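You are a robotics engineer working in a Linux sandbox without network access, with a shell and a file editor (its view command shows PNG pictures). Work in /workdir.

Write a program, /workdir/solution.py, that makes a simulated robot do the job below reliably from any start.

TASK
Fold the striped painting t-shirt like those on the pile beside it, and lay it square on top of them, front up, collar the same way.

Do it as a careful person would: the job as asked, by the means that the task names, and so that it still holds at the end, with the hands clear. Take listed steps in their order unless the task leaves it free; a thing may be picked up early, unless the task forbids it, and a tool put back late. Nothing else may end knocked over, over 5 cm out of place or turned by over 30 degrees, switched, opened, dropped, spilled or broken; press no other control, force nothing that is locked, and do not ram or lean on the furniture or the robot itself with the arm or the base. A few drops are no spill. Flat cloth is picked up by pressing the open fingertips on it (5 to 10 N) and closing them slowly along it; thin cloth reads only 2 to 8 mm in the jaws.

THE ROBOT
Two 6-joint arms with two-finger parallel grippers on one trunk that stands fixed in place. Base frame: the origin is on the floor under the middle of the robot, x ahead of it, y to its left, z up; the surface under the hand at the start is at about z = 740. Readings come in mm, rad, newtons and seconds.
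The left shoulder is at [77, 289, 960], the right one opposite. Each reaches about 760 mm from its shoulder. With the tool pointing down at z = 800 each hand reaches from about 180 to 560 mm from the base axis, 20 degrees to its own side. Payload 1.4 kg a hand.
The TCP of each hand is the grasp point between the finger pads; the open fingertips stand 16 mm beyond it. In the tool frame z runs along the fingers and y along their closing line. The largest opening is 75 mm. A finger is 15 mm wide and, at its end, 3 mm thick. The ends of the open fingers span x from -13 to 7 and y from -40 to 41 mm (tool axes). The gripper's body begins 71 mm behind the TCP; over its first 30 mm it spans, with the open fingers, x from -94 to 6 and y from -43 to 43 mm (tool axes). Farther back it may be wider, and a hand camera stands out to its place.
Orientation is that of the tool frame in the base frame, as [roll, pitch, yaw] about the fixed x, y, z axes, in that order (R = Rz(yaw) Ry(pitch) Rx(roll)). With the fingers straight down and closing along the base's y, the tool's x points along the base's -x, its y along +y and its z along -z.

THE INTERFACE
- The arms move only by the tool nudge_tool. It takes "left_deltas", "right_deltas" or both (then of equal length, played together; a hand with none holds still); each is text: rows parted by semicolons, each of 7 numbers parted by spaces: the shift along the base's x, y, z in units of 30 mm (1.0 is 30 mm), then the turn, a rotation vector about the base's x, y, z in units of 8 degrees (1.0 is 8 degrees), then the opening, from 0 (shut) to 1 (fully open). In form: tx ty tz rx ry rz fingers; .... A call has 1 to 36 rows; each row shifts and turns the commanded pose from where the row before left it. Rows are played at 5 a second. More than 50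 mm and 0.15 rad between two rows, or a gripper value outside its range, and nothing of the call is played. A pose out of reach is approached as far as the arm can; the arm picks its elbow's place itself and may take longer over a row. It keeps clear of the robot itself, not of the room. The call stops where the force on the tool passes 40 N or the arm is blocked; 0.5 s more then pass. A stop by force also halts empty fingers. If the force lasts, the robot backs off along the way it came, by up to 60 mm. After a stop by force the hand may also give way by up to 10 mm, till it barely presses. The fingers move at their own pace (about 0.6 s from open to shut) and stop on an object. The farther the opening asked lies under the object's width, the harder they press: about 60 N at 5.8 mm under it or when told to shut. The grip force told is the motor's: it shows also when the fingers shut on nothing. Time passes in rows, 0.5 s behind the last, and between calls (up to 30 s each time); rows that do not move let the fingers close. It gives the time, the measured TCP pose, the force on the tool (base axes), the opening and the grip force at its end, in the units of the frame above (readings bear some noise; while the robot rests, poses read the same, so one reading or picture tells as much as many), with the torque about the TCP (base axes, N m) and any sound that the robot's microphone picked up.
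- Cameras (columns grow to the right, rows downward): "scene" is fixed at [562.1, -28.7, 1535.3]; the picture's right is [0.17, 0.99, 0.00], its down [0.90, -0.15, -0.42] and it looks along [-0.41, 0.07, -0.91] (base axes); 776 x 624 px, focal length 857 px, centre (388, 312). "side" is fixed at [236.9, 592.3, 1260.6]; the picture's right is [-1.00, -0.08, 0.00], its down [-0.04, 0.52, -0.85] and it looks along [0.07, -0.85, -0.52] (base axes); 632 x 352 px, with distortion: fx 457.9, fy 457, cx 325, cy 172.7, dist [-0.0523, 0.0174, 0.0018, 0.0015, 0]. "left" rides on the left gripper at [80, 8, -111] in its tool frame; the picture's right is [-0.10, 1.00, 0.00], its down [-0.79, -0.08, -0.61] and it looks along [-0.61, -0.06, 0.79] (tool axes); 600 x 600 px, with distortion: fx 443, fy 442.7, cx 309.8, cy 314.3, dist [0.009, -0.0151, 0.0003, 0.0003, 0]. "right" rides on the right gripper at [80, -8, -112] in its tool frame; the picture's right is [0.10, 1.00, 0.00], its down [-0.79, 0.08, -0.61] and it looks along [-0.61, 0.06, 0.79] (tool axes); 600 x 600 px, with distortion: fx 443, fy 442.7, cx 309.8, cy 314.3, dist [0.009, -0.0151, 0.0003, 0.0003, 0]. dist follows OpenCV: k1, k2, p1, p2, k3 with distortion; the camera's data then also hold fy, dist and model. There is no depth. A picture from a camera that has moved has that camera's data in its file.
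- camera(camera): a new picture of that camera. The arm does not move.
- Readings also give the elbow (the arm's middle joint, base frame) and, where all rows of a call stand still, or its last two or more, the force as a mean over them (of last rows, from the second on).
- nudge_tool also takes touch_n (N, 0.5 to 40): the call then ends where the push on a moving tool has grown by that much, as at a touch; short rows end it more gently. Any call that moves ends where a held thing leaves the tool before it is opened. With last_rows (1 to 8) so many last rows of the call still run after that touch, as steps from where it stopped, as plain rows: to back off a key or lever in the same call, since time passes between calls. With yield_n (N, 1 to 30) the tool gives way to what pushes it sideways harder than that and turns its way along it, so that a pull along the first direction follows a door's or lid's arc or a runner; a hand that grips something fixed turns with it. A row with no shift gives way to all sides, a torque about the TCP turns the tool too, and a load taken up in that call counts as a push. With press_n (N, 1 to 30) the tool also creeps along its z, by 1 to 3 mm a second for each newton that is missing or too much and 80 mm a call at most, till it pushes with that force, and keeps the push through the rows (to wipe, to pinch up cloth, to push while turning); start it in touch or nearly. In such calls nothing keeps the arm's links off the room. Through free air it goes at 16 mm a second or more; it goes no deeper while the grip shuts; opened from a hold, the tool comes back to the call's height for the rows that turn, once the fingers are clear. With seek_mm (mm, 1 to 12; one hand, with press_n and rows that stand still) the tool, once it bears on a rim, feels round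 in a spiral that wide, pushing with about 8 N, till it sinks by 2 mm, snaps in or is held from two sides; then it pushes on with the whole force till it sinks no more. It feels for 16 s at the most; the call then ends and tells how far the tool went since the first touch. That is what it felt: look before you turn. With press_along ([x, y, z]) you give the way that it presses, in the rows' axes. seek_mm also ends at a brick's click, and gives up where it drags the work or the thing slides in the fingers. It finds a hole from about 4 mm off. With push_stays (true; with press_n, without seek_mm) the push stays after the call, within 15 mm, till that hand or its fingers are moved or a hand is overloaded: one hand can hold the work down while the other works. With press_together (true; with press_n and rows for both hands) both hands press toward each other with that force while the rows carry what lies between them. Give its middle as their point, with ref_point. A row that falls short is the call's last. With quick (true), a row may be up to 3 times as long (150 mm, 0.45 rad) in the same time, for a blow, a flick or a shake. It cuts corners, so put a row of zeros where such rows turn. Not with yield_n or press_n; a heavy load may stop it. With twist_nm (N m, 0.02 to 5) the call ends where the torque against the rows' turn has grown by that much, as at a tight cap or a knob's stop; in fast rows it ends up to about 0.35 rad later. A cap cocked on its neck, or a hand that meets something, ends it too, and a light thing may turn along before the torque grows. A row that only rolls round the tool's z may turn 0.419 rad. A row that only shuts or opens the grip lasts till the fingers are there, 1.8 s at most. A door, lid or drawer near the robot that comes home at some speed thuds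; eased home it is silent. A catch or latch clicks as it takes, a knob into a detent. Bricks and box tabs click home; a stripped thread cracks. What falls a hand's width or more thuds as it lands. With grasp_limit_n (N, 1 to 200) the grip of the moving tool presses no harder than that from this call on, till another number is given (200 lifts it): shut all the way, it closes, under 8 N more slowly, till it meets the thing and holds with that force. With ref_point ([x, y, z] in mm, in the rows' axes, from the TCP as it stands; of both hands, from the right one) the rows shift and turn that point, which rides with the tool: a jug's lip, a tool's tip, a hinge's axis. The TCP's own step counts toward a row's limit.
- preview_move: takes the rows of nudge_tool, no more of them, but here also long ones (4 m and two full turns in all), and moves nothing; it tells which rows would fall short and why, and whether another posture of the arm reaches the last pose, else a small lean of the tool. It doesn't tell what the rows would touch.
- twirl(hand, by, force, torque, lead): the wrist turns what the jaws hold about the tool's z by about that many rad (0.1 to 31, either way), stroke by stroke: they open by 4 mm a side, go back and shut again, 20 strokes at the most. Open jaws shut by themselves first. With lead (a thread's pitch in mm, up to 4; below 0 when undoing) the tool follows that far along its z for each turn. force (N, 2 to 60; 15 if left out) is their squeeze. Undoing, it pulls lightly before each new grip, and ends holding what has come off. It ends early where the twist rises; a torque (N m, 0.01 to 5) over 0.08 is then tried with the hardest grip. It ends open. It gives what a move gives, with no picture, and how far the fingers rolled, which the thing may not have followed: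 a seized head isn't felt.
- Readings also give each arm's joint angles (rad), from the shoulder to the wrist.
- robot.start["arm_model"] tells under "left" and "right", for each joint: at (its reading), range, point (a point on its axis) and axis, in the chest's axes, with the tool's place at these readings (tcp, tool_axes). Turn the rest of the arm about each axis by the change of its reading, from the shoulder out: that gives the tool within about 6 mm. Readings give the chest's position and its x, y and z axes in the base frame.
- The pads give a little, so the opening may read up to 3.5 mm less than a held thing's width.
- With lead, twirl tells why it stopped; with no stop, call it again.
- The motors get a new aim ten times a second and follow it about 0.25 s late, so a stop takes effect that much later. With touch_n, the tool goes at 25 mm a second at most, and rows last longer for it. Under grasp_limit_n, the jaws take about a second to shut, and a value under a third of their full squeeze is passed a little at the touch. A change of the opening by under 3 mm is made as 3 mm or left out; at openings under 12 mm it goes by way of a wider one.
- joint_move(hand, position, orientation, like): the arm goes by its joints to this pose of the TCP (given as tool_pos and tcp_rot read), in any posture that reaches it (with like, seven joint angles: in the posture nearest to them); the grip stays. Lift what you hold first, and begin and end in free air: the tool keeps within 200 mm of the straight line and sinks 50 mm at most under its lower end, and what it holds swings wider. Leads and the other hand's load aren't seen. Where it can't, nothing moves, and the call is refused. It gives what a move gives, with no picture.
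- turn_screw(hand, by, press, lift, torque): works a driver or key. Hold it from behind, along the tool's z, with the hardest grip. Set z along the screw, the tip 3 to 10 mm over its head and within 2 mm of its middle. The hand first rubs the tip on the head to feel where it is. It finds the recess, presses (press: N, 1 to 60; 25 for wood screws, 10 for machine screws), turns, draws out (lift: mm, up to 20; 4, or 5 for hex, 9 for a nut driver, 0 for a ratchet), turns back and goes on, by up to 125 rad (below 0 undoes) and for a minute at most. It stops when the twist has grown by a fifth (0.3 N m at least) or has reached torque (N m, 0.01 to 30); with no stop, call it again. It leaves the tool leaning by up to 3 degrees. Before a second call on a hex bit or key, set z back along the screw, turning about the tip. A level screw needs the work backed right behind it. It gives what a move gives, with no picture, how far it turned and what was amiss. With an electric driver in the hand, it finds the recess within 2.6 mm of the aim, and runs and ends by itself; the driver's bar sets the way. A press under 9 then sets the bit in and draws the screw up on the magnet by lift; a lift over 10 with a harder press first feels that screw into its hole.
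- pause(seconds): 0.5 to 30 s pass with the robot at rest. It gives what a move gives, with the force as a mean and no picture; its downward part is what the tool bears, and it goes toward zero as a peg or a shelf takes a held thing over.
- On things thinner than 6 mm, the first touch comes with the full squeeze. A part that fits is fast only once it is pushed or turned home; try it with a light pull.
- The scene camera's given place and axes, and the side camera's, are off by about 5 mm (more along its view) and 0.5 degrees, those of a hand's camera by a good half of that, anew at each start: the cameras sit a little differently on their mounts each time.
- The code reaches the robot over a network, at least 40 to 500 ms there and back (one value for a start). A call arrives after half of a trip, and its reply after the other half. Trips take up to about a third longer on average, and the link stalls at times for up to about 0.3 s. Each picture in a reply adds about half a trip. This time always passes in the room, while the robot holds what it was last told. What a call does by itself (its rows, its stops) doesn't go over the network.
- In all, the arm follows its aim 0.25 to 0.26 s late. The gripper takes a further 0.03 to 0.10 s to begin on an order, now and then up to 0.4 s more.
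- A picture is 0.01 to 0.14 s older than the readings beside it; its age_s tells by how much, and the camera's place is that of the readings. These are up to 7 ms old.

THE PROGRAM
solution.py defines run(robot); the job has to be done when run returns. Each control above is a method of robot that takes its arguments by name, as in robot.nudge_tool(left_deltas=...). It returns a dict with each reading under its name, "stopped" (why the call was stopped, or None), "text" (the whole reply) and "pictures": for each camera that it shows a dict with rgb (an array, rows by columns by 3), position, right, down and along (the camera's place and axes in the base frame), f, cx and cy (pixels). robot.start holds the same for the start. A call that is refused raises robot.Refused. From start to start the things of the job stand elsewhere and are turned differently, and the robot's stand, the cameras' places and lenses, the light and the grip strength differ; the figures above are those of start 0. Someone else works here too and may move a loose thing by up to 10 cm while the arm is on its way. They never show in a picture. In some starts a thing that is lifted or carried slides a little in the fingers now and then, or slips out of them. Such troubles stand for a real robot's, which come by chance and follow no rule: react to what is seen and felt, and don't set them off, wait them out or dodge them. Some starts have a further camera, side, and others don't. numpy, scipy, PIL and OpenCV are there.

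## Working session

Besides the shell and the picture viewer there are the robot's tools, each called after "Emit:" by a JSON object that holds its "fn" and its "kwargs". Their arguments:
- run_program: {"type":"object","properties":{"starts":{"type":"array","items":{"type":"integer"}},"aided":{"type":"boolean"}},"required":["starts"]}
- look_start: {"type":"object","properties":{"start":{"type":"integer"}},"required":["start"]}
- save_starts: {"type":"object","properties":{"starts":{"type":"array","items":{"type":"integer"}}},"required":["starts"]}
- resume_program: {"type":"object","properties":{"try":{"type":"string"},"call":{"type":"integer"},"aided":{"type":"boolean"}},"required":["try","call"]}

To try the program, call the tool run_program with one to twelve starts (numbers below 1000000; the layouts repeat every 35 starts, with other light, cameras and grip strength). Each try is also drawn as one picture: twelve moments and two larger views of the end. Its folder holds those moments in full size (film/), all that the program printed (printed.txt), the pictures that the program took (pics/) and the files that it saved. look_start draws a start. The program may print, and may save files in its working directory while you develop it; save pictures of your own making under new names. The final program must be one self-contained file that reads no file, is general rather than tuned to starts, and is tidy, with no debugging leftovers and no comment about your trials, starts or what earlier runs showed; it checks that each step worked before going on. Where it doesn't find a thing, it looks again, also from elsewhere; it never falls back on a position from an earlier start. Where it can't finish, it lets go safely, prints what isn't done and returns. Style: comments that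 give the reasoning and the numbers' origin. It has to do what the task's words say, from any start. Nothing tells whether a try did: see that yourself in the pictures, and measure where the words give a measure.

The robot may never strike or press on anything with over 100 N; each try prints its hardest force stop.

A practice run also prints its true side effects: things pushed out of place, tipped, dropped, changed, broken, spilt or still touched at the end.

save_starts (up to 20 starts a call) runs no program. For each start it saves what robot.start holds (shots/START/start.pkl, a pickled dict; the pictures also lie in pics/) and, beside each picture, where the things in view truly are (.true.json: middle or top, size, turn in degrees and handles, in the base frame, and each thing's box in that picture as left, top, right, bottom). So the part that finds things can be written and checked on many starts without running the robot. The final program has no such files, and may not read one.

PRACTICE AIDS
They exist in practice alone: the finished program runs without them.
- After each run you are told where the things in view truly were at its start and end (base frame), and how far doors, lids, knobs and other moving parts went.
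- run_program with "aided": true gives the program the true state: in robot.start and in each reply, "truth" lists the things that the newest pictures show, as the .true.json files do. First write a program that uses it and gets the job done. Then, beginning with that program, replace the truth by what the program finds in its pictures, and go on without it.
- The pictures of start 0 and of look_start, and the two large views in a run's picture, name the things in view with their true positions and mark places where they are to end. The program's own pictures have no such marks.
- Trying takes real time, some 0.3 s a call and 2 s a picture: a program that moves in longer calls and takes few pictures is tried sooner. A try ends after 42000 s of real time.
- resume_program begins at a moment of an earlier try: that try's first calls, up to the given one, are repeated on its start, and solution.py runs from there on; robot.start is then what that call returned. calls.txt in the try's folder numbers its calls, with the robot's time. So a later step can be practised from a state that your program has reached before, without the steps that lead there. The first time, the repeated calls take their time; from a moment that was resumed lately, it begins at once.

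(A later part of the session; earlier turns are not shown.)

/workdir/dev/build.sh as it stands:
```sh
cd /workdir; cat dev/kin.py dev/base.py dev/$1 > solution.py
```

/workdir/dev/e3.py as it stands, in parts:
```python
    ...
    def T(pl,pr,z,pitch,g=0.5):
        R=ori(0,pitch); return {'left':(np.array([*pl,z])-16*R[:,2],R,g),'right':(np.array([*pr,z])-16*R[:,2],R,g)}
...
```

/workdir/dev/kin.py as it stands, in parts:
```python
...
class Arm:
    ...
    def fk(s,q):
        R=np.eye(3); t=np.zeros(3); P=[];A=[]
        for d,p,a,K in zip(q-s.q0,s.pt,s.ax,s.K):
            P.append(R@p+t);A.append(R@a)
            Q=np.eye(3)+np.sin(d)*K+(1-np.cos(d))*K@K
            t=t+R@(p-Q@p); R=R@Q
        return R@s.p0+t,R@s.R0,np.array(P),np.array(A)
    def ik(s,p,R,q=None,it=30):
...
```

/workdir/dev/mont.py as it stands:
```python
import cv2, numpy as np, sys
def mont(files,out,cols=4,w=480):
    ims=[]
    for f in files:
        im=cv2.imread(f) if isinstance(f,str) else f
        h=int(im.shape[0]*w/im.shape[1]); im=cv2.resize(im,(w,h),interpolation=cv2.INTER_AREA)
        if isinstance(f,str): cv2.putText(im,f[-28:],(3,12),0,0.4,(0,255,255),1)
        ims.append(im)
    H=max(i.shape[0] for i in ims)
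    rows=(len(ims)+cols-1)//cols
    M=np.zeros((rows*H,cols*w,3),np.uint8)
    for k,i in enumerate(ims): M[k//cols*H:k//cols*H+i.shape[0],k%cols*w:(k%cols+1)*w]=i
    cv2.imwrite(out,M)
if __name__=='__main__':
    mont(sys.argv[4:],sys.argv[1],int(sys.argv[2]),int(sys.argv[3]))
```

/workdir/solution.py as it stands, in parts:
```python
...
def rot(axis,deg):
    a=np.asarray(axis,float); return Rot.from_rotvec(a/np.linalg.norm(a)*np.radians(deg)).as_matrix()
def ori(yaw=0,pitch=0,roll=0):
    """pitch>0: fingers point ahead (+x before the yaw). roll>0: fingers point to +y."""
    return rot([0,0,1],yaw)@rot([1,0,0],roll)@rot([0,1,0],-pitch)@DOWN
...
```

```bash
cd /workdir/dev; cat > fitk.py <<'E'
import pickle; from kin import *
np.set_printoptions(suppress=True,precision=2,linewidth=200)
D=[];T=[]
for s in (1,2,30):
    d=pickle.load(open(f'../shots/{s}/start.pkl','rb'))
    A={h:Arm(d['arm_model'][h],np.array([0,0,960.])) for h in ('left','right')}
    for tag,cmd,r in pickle.load(open(f'../runs/006_start{s}/log.pkl','rb')):
        for h in A:
            a=A[h]; q=np.array(r[h+'_joint angles'])[a.k]
            qm,_=a.ik(np.array(r[h+'_tool_pos']),Rot.from_euler('xyz',r[h+'_tcp_rot']).as_matrix(),q)
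            qc,_=a.ik(*cmd[h],q)
            p,R,P,Ax=a.fk(q); J=np.vstack([np.cross(Ax,p-P).T/1000,Ax.T])
            tau=J.T@np.r_[r[h+'_contact_force'],r[h+'_torque']]
            D.append(qm-qc);T.append(tau)
            if s==1 and h=='right': print(tag,np.degrees(qm-qc),tau,np.degrees(qm-q))
D=np.array(D);T=np.array(T)
for j in range(6): k=D[:,j]@T[:,j]/(D[:,j]@D[:,j]); print(j,k,np.std(T[:,j]-k*D[:,j]),np.std(T[:,j]))
E
python3 fitk.py
```

```text
over [ 0.05 -0.75  0.53 -0.52  0.2   0.37] [ 0.15 -0.82 -1.17 -0.71 -0.06  0.06] [ 0.02  0.01  0.02 -0.05  0.11  0.07]
745 [ 0.02 -0.53  0.25  0.06  0.1   0.22] [-0.09 -0.58 -1.29 -1.02  0.02 -0.03] [-0.01 -0.01 -0.02 -0.05  0.01  0.03]
735 [ 0.02 -0.59 -0.16  0.64  0.11  0.22] [ 0.12 -1.34 -0.73 -0.01 -0.   -0.01] [-0.01  0.03 -0.1   0.11  0.02 -0.08]
725 [ 0.   -1.71 -0.33  1.82  0.1   0.21] [-0.06 -2.48 -0.84  0.49  0.19  0.05] [-0.02 -0.06  0.15 -0.1   0.01  0.02]
715 [-0.   -2.68 -0.74  3.31  0.1   0.2 ] [ 0.22 -2.62  0.19  1.64  0.05  0.04] [-0.03  0.05 -0.06  0.1   0.02  0.01]
700 [ 0.01 -4.18 -1.31  5.55  0.12  0.33] [ 0.15 -4.89 -0.79  1.85  0.12  0.03] [-0.02  0.06 -0.05  0.02  0.04  0.02]
up [ 0.02  0.48  0.17 -0.47  0.24  0.34] [ 0.05  0.96  1.31  0.91 -0.01  0.03] [-0.01 -0.09  0.16 -0.1   0.04  0.03]
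over [-0.   -0.78  0.54  0.05  0.1   0.09] [ 0.7  -1.19 -0.76 -0.1  -0.21  0.07] [ 0.02  0.    0.   -0.07 -0.12 -0.06]
745 [ 0.07 -0.49 -0.02  0.21  0.23  0.16] [-0.09 -1.2  -1.81 -1.17  0.04 -0.02] [-0.02 -0.04 -0.05  0.08  0.01  0.01]
735 [ 0.03 -0.39 -0.39  0.71  0.12  0.12] [-0.81 -0.11  0.83  0.94  0.27 -0.05] [-0.06  0.02 -0.13  0.04 -0.1  -0.03]
725 [ 0.01 -1.37 -0.83  2.12  0.11  0.1 ] [ 0.24 -1.74 -0.14  0.68 -0.01  0.07] [-0.08  0.09 -0.16  0.13 -0.11 -0.05]
715 [ 0.02 -2.57 -0.86  3.35  0.12  0.11] [-0.04 -2.97 -0.73  0.66  0.12  0.01] [-0.07 -0.01  0.02  0.04 -0.1  -0.04]
700 [ 0.   -4.17 -1.26  5.42  0.16  0.26] [-0.09 -4.84 -0.06  2.25  0.26  0.02] [ 0.03  0.04 -0.1   0.06 -0.06 -0.01]
up [-0.1   0.13  0.56 -0.31  0.15  0.15] [ 0.05 -0.18 -1.32 -1.46 -0.    0.06] [-0.07 -0.    0.07 -0.07 -0.06 -0.11]
over [-0.13 -0.85  0.4  -0.16  0.1  -0.11] [-0.41 -1.32 -2.59 -1.84  0.17  0.  ] [ 0.04 -0.04  0.02  0.03  0.03 -0.02]
745 [-0.03 -0.73  0.72 -0.43  0.12 -0.09] [-0.12  0.74  2.08  1.63  0.1  -0.03] [ 0.03 -0.06  0.24 -0.17  0.06  0.  ]
735 [-0.05 -0.77  0.59 -0.31  0.11 -0.11] [ 0.15 -0.97 -0.41 -0.03 -0.08  0.03] [ 0.01 -0.08  0.03 -0.05  0.04 -0.01]
725 [-0.05 -1.82  0.32  1.01  0.11 -0.1 ] [-0.03 -1.82 -0.09  0.58 -0.03  0.02] [ 0.01  0.   -0.01  0.02  0.04 -0.07]
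715 [-0.04 -2.91  0.2   2.24  0.   -0.1 ] [-0.21 -2.23  0.98  1.68 -0.06  0.  ] [ 0.02  0.06 -0.08  0.03 -0.06 -0.06]
700 [-0.09 -4.33 -0.68  4.94 -0.15 -0.1 ] [-0.32 -5.09  0.33  2.17  0.11 -0.06] [-0.03  0.12 -0.17  0.13  0.01 -0.06]
up [-0.1  -0.05  0.82 -0.84 -0.16 -0.11] [ 0.33  1.55  1.39  0.64 -0.06 -0.  ] [-0.05  0.14 -0.14  0.09  0.   -0.07]
0 48.07050214189737 0.27365986039014656 0.2981711064096703
1 66.81446990628315 0.679133825997996 2.3404553047839967
2 52.317845901876005 1.0016906328651183 1.1388185081823388
3 16.949721284020132 0.7502797331074619 0.9263555790266449
4 17.081145345903007 0.11964635272158247 0.14278674120800258
5 8.036867463325919 0.04813669630583438 0.05428234332746003
```

```bash
cd /workdir
cat > dev/base.py <<'E'
import time, os, pickle, json
np.set_printoptions(suppress=True, precision=1, linewidth=200)
H=('left','right'); TZ=740.
KJ=np.array([75,70,70,20,20,10.])
SID=int(os.getcwd().split('start')[-1].split('_')[0]) if 'start' in os.getcwd() else -1
def log(*a):
    with open('log.txt','a') as f: print(*a,file=f)
def pose(r,h): return np.array(r[h+'_tool_pos'],float), Rot.from_euler('xyz',r[h+'_tcp_rot']).as_matrix()
def uv(deg): a=np.radians(deg); return np.array([np.cos(a),np.sin(a),0]),np.array([-np.sin(a),np.cos(a),0])
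def lean(R,d,deg):
    """tilt so that the fingers point toward horizontal direction d"""
    return rot(np.cross(d,[0,0,1]),deg)@R if deg else R
def Z(p,z): return np.array([p[0],p[1],z],float)
class Bot:
    def __init__(s,robot):
        s.robot=robot; s.r=robot.start
        d=robot.start if 'arm_model' in robot.start else pickle.load(open('/workdir/shots/0/start.pkl','rb'))
        s.arm={h:Arm(d['arm_model'][h],np.array([0,0,960.])) for h in H}
        if 'left_tool_pos' not in s.r: s.r=robot.pause(seconds=0.5)
        s.cmd={h:pose(s.r,h) for h in H}; s.g={h:min(1,s.r[h+'_width']/75) if s.r[h+'_width']>9 else 0 for h in H}
    def seed(s,h,p,R):
        a=s.arm[h]; w=p-166*R[:,2]-44*R[:,0]; az=np.arctan2(w[1]-a.pt[0][1],w[0]-a.pt[0][0]); q=np.array([az*a.ax[0][2],0.8,1.3,0.9,1.57,0])
        R1=a.fk(q)[1]; q[5]=np.clip(Rot.from_matrix(R@R1.T).as_rotvec()@a.fk(q)[3][5],-2,2); return q
    def ok(s,h,p,R,m=0.06):
        a=s.arm[h]; q,e=a.ik(p,R,s.seed(h,p,R))
        return e<1 and (q>a.lim[:,0]+m).all() and (q<a.lim[:,1]-m).all() and q[2]<2.75
    def tip(s,h,tip,R,g=None,free=True):
        """pose with the fingertip at tip, leaning outward as far as reach needs"""
        tip=np.array(tip,float); d=Z(tip-s.arm[h].pt[0],0); d/=np.linalg.norm(d)
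        for deg in range(0,90 if free else 1,3):
            R1=lean(R,d,deg); p=tip-16*R1[:,2]
            if s.ok(h,p,R1): return (p,R1,g)
        log('   !! no pose',h,tip); return (tip-16*R[:,2],R,g)
    def pitched(s,h,tip,yaw):
        for deg in sorted(range(-30,42,3),key=abs):
            R=ori(yaw,deg)
            if all(s.ok(h,Z(tip,z)-16*R[:,2],R) for z in (TZ-15,TZ+50)): return R
        log('   !! no pitch',h,tip); return ori(yaw,35)
    def pressed(s,h,tip,R,F,g=None):
        a=s.arm[h]; p=tip-16*R[:,2]; q,_=a.ik(p,R,s.seed(h,p,R)); _,_,P,A=a.fk(q)
        p,R=a.fk(q-np.cross(A,tip-P)[:,2]/1000*F/KJ)[:2]; return (p,R,g)
    def play(s,paths,tag='',**kw):
        n=len(next(iter(paths.values())))
        for i in range(0,n,36):
            a={}
            for h,P in paths.items():
                rows=[];p0,R0=s.cmd[h]
                q=np.array(s.r[h+'_joint angles'])[s.arm[h].k]
                for p,R,g in P[i:i+36]:
                    q,e=s.arm[h].ik(p,R,q)
                    if e>2: log('   !! IK',h,p,round(e),q)
                    rows.append(' '.join('%.4f'%x for x in [*((p-p0)/30),*(np.degrees(Rot.from_matrix(R@R0.T).as_rotvec())/8),g])); p0,R0=p,R
                a[h+'_deltas']=';'.join(rows); s.cmd[h]=(p0,R0); s.g[h]=g
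            t0=time.time(); s.r=r=s.robot.nudge_tool(**a,**kw)
            ex=[l for l in r['text'].split('\n') if not l.startswith(('time_s','left_','right_','chest','left joints','right joints'))]
            log('[%s] rows %d t=%.1f real %.0f'%(tag,len(rows),r['time_s'],time.time()-t0),r['stopped'] or '', ex or '')
            for h in paths:
                p,R=pose(r,h); log('    ',h[0],'tip',p+16*R[:,2],'err',p-s.cmd[h][0],np.degrees(Rot.from_matrix(R@s.cmd[h][1].T).as_rotvec()),'F',r[h+'_contact_force'],'w',r[h+'_width'])
            if r['stopped'] or any('out of reach' in l for l in ex): s.sync(paths)
        return r
    def seg(s,a,b,n):
        w=Rot.from_matrix(b[1]@a[1].T).as_rotvec()
        return [(a[0]+(b[0]-a[0])*k/n,Rot.from_rotvec(w*k/n).as_matrix()@a[1],a[2]+(b[2]-a[2])*k/n) for k in range(1,n+1)]
    def go(s,*T,v=45,tag='',**kw):
        """T: dicts hand->(p,R,g), optional 'n' = least rows"""
        cur={h:(*s.cmd[h],s.g[h]) for h in H if any(h in t for t in T)}; P={h:[] for h in cur}
        for t in T:
            m=t.get('n',1); vv=t.get('v',v); t={h:t.get(h,(None,None,None)) for h in cur}
            t={h:(np.array(cur[h][0] if p is None else p,float),cur[h][1] if R is None else R,cur[h][2] if g is None else g) for h,(p,R,g) in t.items()}
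            for h,(p,R,g) in t.items():
                m=max(m,np.linalg.norm(p-cur[h][0])/vv,Rot.from_matrix(R@cur[h][1].T).magnitude()/0.14)
            for h in t: P[h]+=s.seg(cur[h],t[h],int(np.ceil(m))); cur[h]=t[h]
        return s.play(P,tag=tag,**kw)
    def sync(s,hs=H):
        for h in hs: s.cmd[h]=pose(s.r,h)
    def pics(s,*cs):
        out=None
        for c in cs:
            q=s.robot.camera(camera=c)
            for t in q.get('truth',[]):
                if 'corners' in t: out=t
        if out: log('   truth',{k:v for k,v in out.items() if k not in('box','name','corners')})
        return out
    def pinch(s,G,w=40,F=7,z=TZ,n=5,shut=0,hover=70):
        """G: hand->(xy,R)"""
        def at(z,g): return {h:(Z(p,z)-16*R[:,2],R,g) for h,(p,R) in G.items()}
        g=w/75
        s.go(at(z+hover,g),at(z+15,g),{**{h:s.pressed(h,Z(p,z),R,F,g) for h,(p,R) in G.items()},'n':3},tag='press')
        if shut is not None:
            s.go({**{h:(None,None,shut) for h in G},'n':n},tag='shut')
    def look(s,yl=330,yr=-330):
        s.go({'left':s.tip('left',[370,yl,1000],ori(-80),0),'right':s.tip('right',[370,yr,1000],ori(80),0)},tag='look')
        return s.pics('left','right','scene','side')
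def frame(t):
    c=np.array(t['own_corners']);hem=(c[0]+c[1])/2;u=np.array(t['neck'])-hem
    yaw=np.degrees(np.arctan2(u[1],u[0])); u,v=uv(yaw)
    return (lambda a,l,z=TZ:Z(hem+a*u+l*v,z)),yaw
def shirt(r): return [t for t in r['truth'] if 'corners' in t][0]
E
cat > dev/e4.py <<'E'
X=np.array([1.,0,0])
def ridge1(b,S,yaw,face_down,w=36):
    aL,aR=375,40; D=aL-aR
    pL,pR=S(aL,94),S(aR,94)
    RL,RR=b.pitched('left',pL,yaw),ori(yaw)
    b.go({'left':(Z(pL,830)-16*RL[:,2],RL,w/75),'right':(Z(pR-[0,80,0],850),RR,w/75)})
    b.pinch({'left':(pL,RL),'right':(pR,RR)},w=w)
    def at(m,z,a,g=None,ln=0,da=0):
        u,v=uv(a); m=Z(m,z)
        return {'left':b.tip('left',m+u*D/2,lean(ori(a-da),-v,ln),g),'right':b.tip('right',m-u*D/2,lean(ori(a),-v,ln),g)}
    m0=(pL+pR)/2
    b.go({'left':(Z(pL,790)-16*RL[:,2],RL,0),'right':(Z(pR,790)-16*RR[:,2],RR,0),'n':3},at(m0,870,yaw+20),at([400,110],980,65),at([420,110],1100,80,da=10),v=35,tag='hang')
    b.pics('scene','side')
    if not face_down:
        u,v=uv(80); e=np.array([260,130,0])
        b.go(at(e-290*v,1100,80,da=10),at(e-260*v,1030,80,da=10),at(e-170*v,920,80,da=10),at(e-70*v,810,80,da=10),at(e,752,80,ln=15,da=10),v=35,tag='lay')
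        b.pics('scene')
        b.go({**at(e,752,80,0.4,ln=15,da=10),'n':2},at(e+15*v,850,80,0.4,ln=15,da=10),tag='rel')
    else:
        u,v=uv(80); e=np.array([520,80,0])
        b.go(at(e+290*v,1100,80,da=10),at(e+260*v,1030,80,da=10),at(e+170*v,920,80,da=10),at(e+70*v,810,80,da=10),at(e,752,80,da=10),v=35,tag='lay')
        b.pics('scene')
        b.go({**at(e,752,80,0.4,da=10),'n':2},at(e-10*v,850,80,0.4,da=10),tag='rel')
    b.go({'left':b.tip('left',[350,330,930],ori(0),0)})
    return e,D
def ridge2(b,e,D,w=36):
    u,v=uv(80); m=e-189*v
    def at(l,z,g=None): return {'left':b.tip('left',Z(e-l*v+u*D/2,z),ori(-100),g),'right':b.tip('right',Z(e-l*v-u*D/2,z),ori(80),g)}
    b.pinch({'left':(m+u*D/2,ori(-100)),'right':(m-u*D/2,ori(80))},w=w)
    b.go({**at(180,790),'n':3},at(130,860),at(55,910),{'n':2,**at(55,910)},v=30,tag='hang2')
    b.pics('scene','side')
    b.go(at(120,830),at(215,752),v=30,tag='lay2')
    b.go({**at(215,752,0.4),'n':2},at(225,850,0.4),tag='rel2')
def half(b,e,D):
    u,v=uv(80); m=e-120*v+u*(222-207)
    b.go({'right':b.tip('right',[370,-100,900],ori(0),0.6),'left':b.tip('left',[300,400,930],ori(0),0)})
    b.pinch({'right':(m,ori(-10))},w=50,z=TZ+3)
    def at(p,z,a,g=None): return {'right':b.tip('right',Z(p,z),ori(a),g)}
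    b.go({**at(m,790,-10),'n':3},at(m,900,-10),at(m,1030,-10),v=30,tag='hang3')
    b.pics('scene','side')
    b.go(at([440,-200],1040,-50),at([460,-425],1040,-90),v=35,tag='carry')
    b.go(at([440,-425],990,-90),at([330,-425],880,-90),at([225,-425],800,-90),v=30,tag='lay3')
    b.go({**at([225,-425],800,-90,0.4),'n':2},at([215,-425],880,-90,0.4),tag='rel3')
    b.go(at([300,-425],980,0,0))
    b.pics('right','side')
def slide(b,S,yaw,PL,PR,grip,F,zlift=0):
    c=S(231,0); pL,pR=S(*PL),S(*PR)
    RL,RR=ori(-45),ori(0)
    G={'left':(pL,b.tip('left',pL,RL)[1] if grip is None else b.pitched('left',pL,-30)),'right':(pR,RR)}
    b.pinch(G,w=75 if grip is None else 30,F=F,shut=grip)
    T=[]; tot=70
    for k in range(1,15):
        Q=rot([0,0,1],tot*k/14); c1=c+(np.array([400,60,TZ])-c)*k/14
        t={}
        for h,(p,R) in G.items():
            p1=c1+Q@(p-c); R1=b.tip(h,p1,Q@(ori(-30) if h=='left' else RR))[1]
            t[h]=b.pressed(h,p1,R1,F) if grip is None else b.tip(h,Z(p1,TZ+zlift),R1)
        T.append(t)
    b.go(*T[:7],tag='slide'); b.pics('scene'); b.go(*T[7:],tag='slide')
    b.go({h:(None,None,max(b.g[h],0.4)) for h in H},{h:b.tip(h,Z(pose(b.r,h)[0],850),b.cmd[h][1]) for h in H},tag='up')
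    b.look()
def run(robot):
    b=Bot(robot); S,yaw=frame(shirt(robot.start))
    if SID in (5,15):
        e,D=ridge1(b,S,yaw,False); b.look(); ridge2(b,e,D); b.look(); half(b,e,D)
    elif SID==24:
        e,D=ridge1(b,S,yaw,True); b.look()
    elif SID==8: slide(b,S,yaw,(320,150),(50,-120),None,5)
    elif SID==11: slide(b,S,yaw,(320,150),(40,-130),0,7,15)
    elif SID==27: slide(b,S,yaw,(300,110),(160,-110),None,5)
E
cat > dev/dry.py <<'E'
"""Kinematic dry run of solution.py: no cloth, perfect arms."""
import sys,os,pickle,json,glob,numpy as np
from scipy.spatial.transform import Rotation as Rot
sid=int(sys.argv[1]); os.makedirs(f'/tmp/dry/start{sid}',exist_ok=True); os.chdir(f'/tmp/dry/start{sid}')
if os.path.exists('log.txt'): os.remove('log.txt')
ns={}; exec(open('/workdir/solution.py').read(),ns)
class R:
    def __init__(s):
        s.start=pickle.load(open(f'/workdir/shots/{sid%35}/start.pkl','rb'))
        s.start['truth']=[t for f in glob.glob(f'/workdir/shots/{sid%35}/pics/*.true.json') for t in json.load(open(f))['things']]
        s.r=dict(s.start); s.arm={h:ns['Arm'](s.start['arm_model'][h],np.array([0,0,960.])) for h in ('left','right')}
    def nudge_tool(s,**k):
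        for h in ('left','right'):
            if h+'_deltas' not in k: continue
            p=np.array(s.r[h+'_tool_pos']);Q=Rot.from_euler('xyz',s.r[h+'_tcp_rot']); a=s.arm[h]; qq=np.array(s.r[h+'_joint angles']); rows=k[h+'_deltas'].split(';')
            for row in rows:
                x=np.array(row.split(),float); p=p+30*x[:3];Q=Rot.from_rotvec(np.radians(8*x[3:6]))*Q
                assert np.linalg.norm(x[:3])*30<=50 and np.linalg.norm(np.radians(8*x[3:6]))<=.15
                qq[a.k]=a.ik(p,Q.as_matrix(),qq[a.k])[0]
            s.r[h+'_tool_pos']=p;s.r[h+'_tcp_rot']=Q.as_euler('xyz');s.r[h+'_joint angles']=qq;s.r[h+'_width']=75*x[6]
        s.r['time_s']+=0.2*len(rows)+0.8; s.r['text']=''; return dict(s.r)
    def camera(s,camera): s.r['time_s']+=.3; return {'truth':s.start['truth'],'pictures':s.start['pictures']}
r=R(); ns['run'](r); print(sid,'time',r.r['time_s']); os.system("grep '!!' log.txt | head -%s"%(sys.argv[2] if len(sys.argv)>2 else 8))
E
bash dev/build.sh e4.py; for s in 5 15 24 8 11 27; do python3 dev/dry.py $s; done
```

```text
   !! IK left [548.1 180.3 846. ] 9 [0.2 1.4 0.  1.5 1.6 0.6]
   !! IK left [548.1 180.3 836. ] 5 [0.2 1.5 0.  1.5 1.6 0.6]
   !! IK left [548.1 180.3 826. ] 2 [0.2 1.3 0.3 1.4 1.6 0.6]
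   !! IK right [379.   86.6 843.5] 5 [0.8 1.4 0.2 1.5 1.6 1. ]
   !! IK right [380.8 123.9 829. ] 33 [0.9 1.4 0.2 1.5 1.6 1. ]
   !! IK right [380.8 123.9 801.5] 32 [0.9 1.4 0.2 1.5 1.6 1. ]
   !! IK right [380.8 123.9 774. ] 28 [0.9 1.5 0.2 1.5 1.6 1. ]
   !! IK right [372.4 113.2 758.3] 12 [0.9 1.4 0.5 1.3 1.6 1. ]
5 time 64.49999999999999
   !! IK right [379.   86.6 843.5] 5 [0.8 1.4 0.2 1.5 1.6 1. ]
   !! IK right [380.8 123.9 829. ] 34 [0.9 1.4 0.2 1.5 1.6 1. ]
   !! IK right [380.8 123.9 801.5] 31 [0.9 1.4 0.2 1.5 1.6 1. ]
   !! IK right [380.8 123.9 774. ] 28 [0.9 1.5 0.2 1.5 1.6 1. ]
   !! IK right [372.4 113.3 758.3] 15 [0.9 1.5 0.1 1.5 1.6 1. ]
   !! IK right [355.8  92.  726.9] 61 [0.9 1.8 0.  1.5 1.6 1. ]
15 time 65.09999999999998
   !! IK left [570.9 149.3 845.7] 7 [0.3 1.4 0.  1.5 1.7 0.5]
   !! IK left [570.9 149.3 835.7] 4 [0.3 1.4 0.1 1.5 1.7 0.5]
24 time 24.500000000000007
8 time 14.900000000000002
11 time 16.500000000000004
   !! IK left [529.1 122.5 826. ] 5 [ 0.4  1.4  0.2  1.5  1.6 -0.4]
   !! IK left [529.1 122.5 771. ] 17 [ 0.4  1.6  0.   1.5  1.6 -0.4]
   !! IK left [525.9 123.6 759.2] 30 [ 0.4  1.6  0.   1.5  1.6 -0.4]
   !! IK left [522.7 124.6 747.5] 40 [ 0.4  1.7  0.   1.5  1.6 -0.4]
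   !! IK left [519.5 125.7 735.8] 46 [ 0.4  1.7  0.   1.5  1.6 -0.4]
   !! IK left [515.6 128.5 736.2] 36 [ 0.4  1.7  0.   1.5  1.6 -0.3]
   !! IK left [511.6 131.3 736.7] 33 [ 0.4  1.7  0.   1.5  1.6 -0.2]
   !! IK left [507.7 134.1 737.1] 37 [ 0.4  1.7  0.   1.5  1.6 -0.1]
27 time 14.700000000000003
```

```bash
cd /workdir; sed -i 's/for z in (TZ-15,TZ+50)/for z in (TZ-15,TZ+90)/' dev/base.py
sed -i 's/e=np.array(\[260,130,0\])/e=np.array([260,60,0])/; s/e=np.array(\[520,80,0\])/e=np.array([520,40,0])/; s/at(\[400,110\],980,65),at(\[420,110\],1100/at([400,80],980,65),at([420,60],1100/; s/G={.left.:(pL,b.tip(.left.,pL,RL)\[1\] if grip is None else b.pitched(.left.,pL,-30))/G={"left":(pL,b.pitched("left",pL,-30))/' dev/e4.py
bash dev/build.sh e4.py; for s in 5 15 24 8 11 27; do python3 dev/dry.py $s; done
```

```text
5 time 63.49999999999998
15 time 63.69999999999998
24 time 24.500000000000007
8 time 14.500000000000004
11 time 16.500000000000004
27 time 14.100000000000001
```

Emit:
{"fn": "run_program", "kwargs": {"starts": [5,15,24,8,11,27], "aided": true}}

```text
start 5: the program ran to its end; ended at 65 s after 39 calls; force stops 0; side effects: none; picture: runs/007_start5/film.png
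truly, at the start (base frame, mm): striped t-shirt middle [455.0, 38.0, 742.0], its own corners (two of the hem, then the upper outer ends) [[176.0, 98.0, 742.0], [308.0, -207.0, 742.0], [660.0, -149.0, 743.0], [460.0, 315.0, 743.0]], the middle of its top edge [641.0, 118.0, 742.0], 100% lying open; folded striped t-shirt middle [330.0, -425.0, 771.0], turned -89.0 degrees; folded striped t-shirt middle [340.0, -421.0, 750.0], turned -91.0 degrees
truly, at the end (base frame, mm): striped t-shirt middle [351.0, -422.0, 800.0], its own corners (two of the hem, then the upper outer ends) [[400.0, -329.0, 782.0], [381.0, -482.0, 783.0], [430.0, -391.0, 794.0], [454.0, -341.0, 762.0]], the middle of its top edge [425.0, -431.0, 788.0], 26% lying open; folded striped t-shirt middle [330.0, -425.0, 771.0], turned -89.0 degrees; folded striped t-shirt middle [340.0, -421.0, 750.0], turned -91.0 degrees

start 15: the program ran to its end; ended at 67 s after 39 calls; force stops 1, the hardest at 40 N; side effects: none; picture: runs/007_start15/film.png
truly, at the start (base frame, mm): striped t-shirt middle [466.0, 8.0, 742.0], its own corners (two of the hem, then the upper outer ends) [[189.0, 79.0, 742.0], [310.0, -231.0, 742.0], [664.0, -185.0, 743.0], [481.0, 285.0, 743.0]], the middle of its top edge [655.0, 82.0, 742.0], 100% lying open; folded striped t-shirt middle [330.0, -475.0, 771.0], turned -89.0 degrees; folded striped t-shirt middle [340.0, -471.0, 750.0], turned -91.0 degrees
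truly, at the end (base frame, mm): striped t-shirt middle [334.0, -387.0, 784.0], its own corners (two of the hem, then the upper outer ends) [[377.0, -369.0, 770.0], [412.0, -436.0, 792.0], [401.0, -391.0, 791.0], [418.0, -308.0, 741.0]], the middle of its top edge [436.0, -414.0, 805.0], 27% lying open; folded striped t-shirt middle [330.0, -475.0, 771.0], turned -89.0 degrees; folded striped t-shirt middle [340.0, -471.0, 750.0], turned -91.0 degrees

start 24: the program ran to its end; ended at 24 s after 15 calls; force stops 0; side effects: none; picture: runs/007_start24/film.png
truly, at the start (base frame, mm): striped t-shirt middle [462.0, 21.0, 742.0], its own corners (two of the hem, then the upper outer ends) [[194.0, 118.0, 742.0], [284.0, -203.0, 742.0], [641.0, -191.0, 743.0], [504.0, 295.0, 743.0]], the middle of its top edge [657.0, 76.0, 742.0], 100% lying open; folded striped t-shirt middle [330.0, -425.0, 771.0], turned -89.0 degrees; folded striped t-shirt middle [340.0, -421.0, 750.0], turned -91.0 degrees
truly, at the end (base frame, mm): striped t-shirt middle [416.0, 84.0, 745.0], its own corners (two of the hem, then the upper outer ends) [[434.0, -147.0, 748.0], [281.0, -130.0, 742.0], [284.0, 194.0, 741.0], [396.0, 206.0, 747.0]], the middle of its top edge [464.0, 278.0, 742.0], 74% lying open; folded striped t-shirt middle [330.0, -425.0, 771.0], turned -89.0 degrees; folded striped t-shirt middle [340.0, -421.0, 750.0], turned -91.0 degrees

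start 8: the program ran to its end; ended at 16 s after 10 calls; force stops 0; side effects: none; picture: runs/007_start8/film.png
truly, at the start (base frame, mm): striped t-shirt middle [457.0, 64.0, 742.0], its own corners (two of the hem, then the upper outer ends) [[220.0, 223.0, 742.0], [232.0, -110.0, 742.0], [581.0, -184.0, 743.0], [563.0, 320.0, 743.0]], the middle of its top edge [660.0, 71.0, 742.0], 100% lying open; folded striped t-shirt middle [330.0, -425.0, 771.0], turned -89.0 degrees; folded striped t-shirt middle [340.0, -421.0, 750.0], turned -91.0 degrees
truly, at the end (base frame, mm): striped t-shirt middle [375.0, 83.0, 745.0], its own corners (two of the hem, then the upper outer ends) [[136.0, 111.0, 742.0], [308.0, -172.0, 742.0], [637.0, 3.0, 742.0], [218.0, 264.0, 741.0]], the middle of its top edge [480.0, 220.0, 742.0], 89% lying open; folded striped t-shirt middle [330.0, -425.0, 771.0], turned -89.0 degrees; folded striped t-shirt middle [340.0, -421.0, 750.0], turned -91.0 degrees

start 11: the program ran to its end; ended at 16 s after 11 calls; force stops 0; side effects: none; picture: runs/007_start11/film.png
truly, at the start (base frame, mm): striped t-shirt middle [466.0, 78.0, 742.0], its own corners (two of the hem, then the upper outer ends) [[227.0, 234.0, 742.0], [243.0, -99.0, 742.0], [593.0, -168.0, 743.0], [569.0, 336.0, 743.0]], the middle of its top edge [669.0, 88.0, 742.0], 100% lying open; folded striped t-shirt middle [330.0, -375.0, 771.0], turned -89.0 degrees; folded striped t-shirt middle [340.0, -371.0, 750.0], turned -91.0 degrees
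truly, at the end (base frame, mm): striped t-shirt middle [367.0, 103.0, 746.0], its own corners (two of the hem, then the upper outer ends) [[139.0, 150.0, 742.0], [284.0, -132.0, 750.0], [623.0, 10.0, 742.0], [235.0, 274.0, 743.0]], the middle of its top edge [473.0, 230.0, 742.0], 81% lying open; folded striped t-shirt middle [330.0, -375.0, 771.0], turned -89.0 degrees; folded striped t-shirt middle [340.0, -371.0, 750.0], turned -91.0 degrees

start 27: the program ran to its end; ended at 16 s after 10 calls; force stops 0; side effects: none; picture: runs/007_start27/film.png
truly, at the start (base frame, mm): striped t-shirt middle [462.0, 12.0, 742.0], its own corners (two of the hem, then the upper outer ends) [[230.0, 177.0, 742.0], [231.0, -156.0, 742.0], [578.0, -240.0, 743.0], [576.0, 265.0, 743.0]], the middle of its top edge [665.0, 13.0, 742.0], 100% lying open; folded striped t-shirt middle [330.0, -425.0, 771.0], turned -89.0 degrees; folded striped t-shirt middle [340.0, -421.0, 750.0], turned -91.0 degrees
truly, at the end (base frame, mm): striped t-shirt middle [405.0, 60.0, 743.0], its own corners (two of the hem, then the upper outer ends) [[164.0, 4.0, 742.0], [416.0, -214.0, 742.0], [677.0, 29.0, 742.0], [232.0, 265.0, 742.0]], the middle of its top edge [496.0, 226.0, 742.0], 97% lying open; folded striped t-shirt middle [330.0, -425.0, 771.0], turned -89.0 degrees; folded striped t-shirt middle [340.0, -421.0, 750.0], turned -91.0 degrees
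```

```bash
cd /workdir; cat runs/007_start5/log.txt | cut -c1-260; python3 dev/mont.py dev/m1.png 5 400 $(ls runs/007_start5/pics/*.png | sed -n 5,30p)
```

```text
[] rows 5 t=1.6 real 4  
     l tip [550.2 176.6 832.7] err [ 1.  -3.9  2.7] [-0.2 -0.8 -0.5] F [-0.3, 0.5, -1.4] w 35.9
     r tip [243.  -32.6 836.6] err [ 1.5 -0.4  2.6] [ 0.3 -0.2 -0.3] F [-1.5, -2.1, 1.8] w 35.9
[press] rows 7 t=3.4 real 47  ["right hand out of reach, approached as far as the arm can: row 6 (row 6: the arm would meet the robot's body; short by 4.0 mm and 0.0 rad)"]
     l tip [545.5 180.5 741.6] err [12.7 -4.4 29.9] [-0.9 -2.8 -0. ] F [-5.2, 0.2, 4.7] w 35.9
     r tip [239.9  45.3 743.8] err [ 3.2  8.4 21. ] [ 1.9 -0.7 -0.1] F [2.6, 2.0, 4.1] w 35.9
[shut] rows 5 t=11.0 real 491  
     l tip [545.3 179.2 741.8] err [-0.1 -1.2  0.2] [-0.3  0.3 -0. ] F [4.8, -0.8, 4.4] w 3.1
     r tip [240.3  44.8 743.9] err [ 0.4 -0.5  0.1] [0.1 0.  0.2] F [-1.0, -1.3, 3.5] w 3.1
[hang] rows 15 t=14.7 real 105  
     l tip [ 438.2  225.3 1080.1] err [-10.1   0.6 -19.6] [-0.5  2.9 -1.2] F [-3.5, -0.3, -4.7] w 2.9
     r tip [ 390.8 -103.3 1089.2] err [ -0.2   1.8 -10.8] [-0.3 -0.2 -0.5] F [-0.8, 0.8, -3.9] w 2.9
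   truth {'centre': [419.0, 76.0, 970.0], 'top_z': 1100.0, 'own_corners': [[382.0, -137.0, 1015.0], [402.0, -165.0, 864.0], [465.0, 156.0, 746.0], [406.0, 201.0, 944.0]], 'lies_open': 0.17, 'neck': [448.0, 273.0, 975.0]}
[lay] rows 19 t=19.4 real 126  
     l tip [296.8 220.5 746.5] err [ 7.5 -3.8 -5.7] [-2.4 -1.  -0.7] F [0.7, 1.4, 11.4] w 2.9
     r tip [ 234.8 -100.2  747.8] err [ 3.8  4.4 -4.3] [ 1.1 -0.6 -0.3] F [1.7, 2.4, 1.0] w 2.9
   truth {'centre': [373.0, 60.0, 745.0], 'top_z': 762.0, 'own_corners': [[276.0, -148.0, 741.0], [459.0, -190.0, 742.0], [606.0, 110.0, 742.0], [373.0, 163.0, 741.0]], 'lies_open': 0.76, 'neck': [392.0, 257.0, 743.0]}
[rel] rows 5 t=21.3 real 31  
     l tip [262.3 229.6 833.2] err [-11.5   2.3 -16.7] [-0.8  1.8 -0.4] F [-0.7, 1.5, -3.1] w 29.8
     r tip [ 214.9 -107.   840. ] err [ -1.3  -4.4 -10.1] [-1. -0.  0.] F [-0.7, -1.3, -2.6] w 29.8
[] rows 9 t=23.7 real 5  
     l tip [341.1 331.7 915.9] err [ -8.6   1.5 -14.1] [0.9 0.9 0.1] F [-1.7, -1.6, -2.1] w 0.0
[look] rows 10 t=26.3 real 6  
     l tip [362.2 334.6 982.1] err [ -7.9   4.2 -17.9] [ 1.4 -0.4  0.5] F [0.9, 0.0, -1.1] w 0.0
     r tip [ 367.5 -331.6  994.4] err [-2.7 -1.3 -5.6] [-1.  -0.7  0.1] F [-4.5, 0.9, -4.0] w 0.0
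   truth {'centre': [373.0, 60.0, 745.0], 'top_z': 762.0, 'own_corners': [[276.0, -146.0, 742.0], [459.0, -190.0, 742.0], [606.0, 110.0, 742.0], [373.0, 163.0, 741.0]], 'lies_open': 0.76, 'neck': [393.0, 257.0, 747.0]}
[press] rows 12 t=29.6 real 23  
     l tip [472.6 196.4 742.3] err [12.9  0.6 23.4] [ 1.1 -5.3  0.3] F [-6.2, 1.4, 15.3] w 35.9
     r tip [ 413.8 -141.2  740.1] err [ 8.6  1.3 17.4] [-0.3 -2.7  0.2] F [-0.1, -1.0, 9.6] w 36.1
[shut] rows 5 t=32.1 real 57 stopped in row 4 (left hand): the held thing left the tool; the commanded pose is now the measured one ['stopped in row 4 (left hand): the held thing left the tool; the commanded pose is now the measured one']
     l tip [483.2 196.8 746.8] err [22.8  0.8 27.8] [ 1.9 -7.7 -0.4] F [0.5, -1.0, 1.7] w 8.0
     r tip [ 415.1 -144.2  742.8] err [ 9.9 -1.5 20.1] [-1.2 -2.6  0.1] F [1.2, 0.8, 1.3] w 8.2
[hang2] rows 12 t=35.1 real 61  
     l tip [344.4 213.3 906. ] err [ 1.2 -1.9 -4. ] [-0.6  0.4 -0.3] F [2.2, -1.0, -0.2] w 3.8
     r tip [ 286.8 -111.   904.6] err [ 1.7  3.3 -5.4] [0.5 0.1 0. ] F [1.7, 0.9, -0.8] w 3.1
   truth {'centre': [314.0, 72.0, 803.0], 'top_z': 917.0, 'own_corners': [[277.0, -146.0, 742.0], [307.0, -138.0, 865.0], [378.0, 168.0, 763.0], [381.0, 160.0, 741.0]], 'lies_open': 0.27, 'neck': [344.0, 260.0, 822.0]}
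[lay2] rows 9 t=37.7 real 45  
     l tip [498.3 186.2 752.2] err [-2.4 -1.3  0.2] [-0.5  0.3 -0.2] F [-9.5, 2.8, 1.9] w 4.0
     r tip [ 439.8 -140.7  751.5] err [-2.7  1.5 -0.5] [ 0.3  0.3 -0.1] F [-8.4, -3.5, 2.2] w 3.1
[rel2] rows 5 t=39.5 real 27  
     l tip [508.4 184.6 843.5] err [-2.1 -1.2 -6.5] [-0.5  0.9 -0.2] F [-3.8, 1.3, -1.3] w 29.8
     r tip [ 448.1 -142.3  842.6] err [-4.3  1.7 -7.4] [ 0.1  0.5 -0.1] F [-1.5, 0.6, -1.2] w 30.0
[look] rows 6 t=41.5 real 5  
     l tip [367.6 326.5 994.9] err [-2.3 -3.3 -5.1] [-0.5  0.4 -0.5] F [7.2, -1.8, 3.6] w 0.0
     r tip [ 368.3 -327.7  992.1] err [-1.5  2.2 -7.9] [ 0.3  0.7 -0.1] F [0.7, 0.0, -0.1] w 0.0
   truth {'centre': [374.0, 62.0, 748.0], 'top_z': 767.0, 'own_corners': [[282.0, -146.0, 742.0], [422.0, -172.0, 742.0], [378.0, 167.0, 749.0], [381.0, 160.0, 741.0]], 'lies_open': 0.58, 'neck': [425.0, 247.0, 742.0]}
[] rows 10 t=44.7 real 6  
     l tip [298.5 397.9 924.1] err [-1.6 -2.  -5.9] [-0.3 -0.4 -0.4] F [7.5, 0.9, 1.7] w 0.0
     r tip [ 368.8 -102.3  899.3] err [-1.4 -2.3 -0.7] [ 0.  -0.7  0. ] F [-8.8, -5.8, -2.3] w 45.1
[press] rows 9 t=47.6 real 19  
     r tip [379.8  55.8 743.6] err [ 8.1 13.2 26.3] [ 3.  -2.1 -0.1] F [1.3, 0.0, 8.4] w 49.1
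[shut] rows 5 t=50.0 real 36  
     r tip [382.5  63.1 743. ] err [10.7 20.1 25.7] [ 4.7 -2.3 -0.3] F [1.7, 1.7, 7.9] w 2.9
[hang3] rows 12 t=53.0 real 41  
     r tip [ 377.6   54.3 1017.7] err [ -3.    0.6 -12.2] [-1.1  0.5 -0.2] F [-6.4, -7.5, -7.9] w 2.9
   truth {'centre': [377.0, 52.0, 893.0], 'top_z': 1030.0, 'own_corners': [[297.0, 7.0, 763.0], [427.0, -25.0, 797.0], [357.0, 75.0, 817.0], [300.0, 67.0, 775.0]], 'lies_open': 0.15, 'neck': [401.0, 57.0, 825.0]}
[carry] rows 15 t=56.8 real 59  
     r tip [ 458.8 -421.  1036. ] err [-1.1  4.1 -4. ] [-0.6  0.2  0.8] F [-8.7, 4.4, -7.5] w 2.9
[lay3] rows 13 t=60.0 real 47  
     r tip [ 229.4 -428.6  797.5] err [ 4.1 -3.4 -2.5] [-0.8 -1.   0.2] F [4.7, -1.3, -0.5] w 2.9
[rel3] rows 4 t=61.6 real 22  
     r tip [ 213.1 -423.   873.9] err [-2.   2.  -6.1] [-0.  -0.2 -0.1] F [0.8, 1.7, -3.2] w 29.8
[] rows 12 t=65.1 real 8  
     r tip [ 298.7 -424.5  975. ] err [-1.5  0.5 -5. ] [-0.1 -0.7 -0.5] F [-2.8, 0.7, -2.0] w 0.0
   truth {'centre': [351.0, -422.0, 800.0], 'top_z': 837.0, 'own_corners': [[400.0, -329.0, 782.0], [381.0, -482.0, 783.0], [430.0, -391.0, 794.0], [454.0, -341.0, 762.0]], 'lies_open': 0.26, 'neck': [425.0, -431.0, 788.0]}
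```

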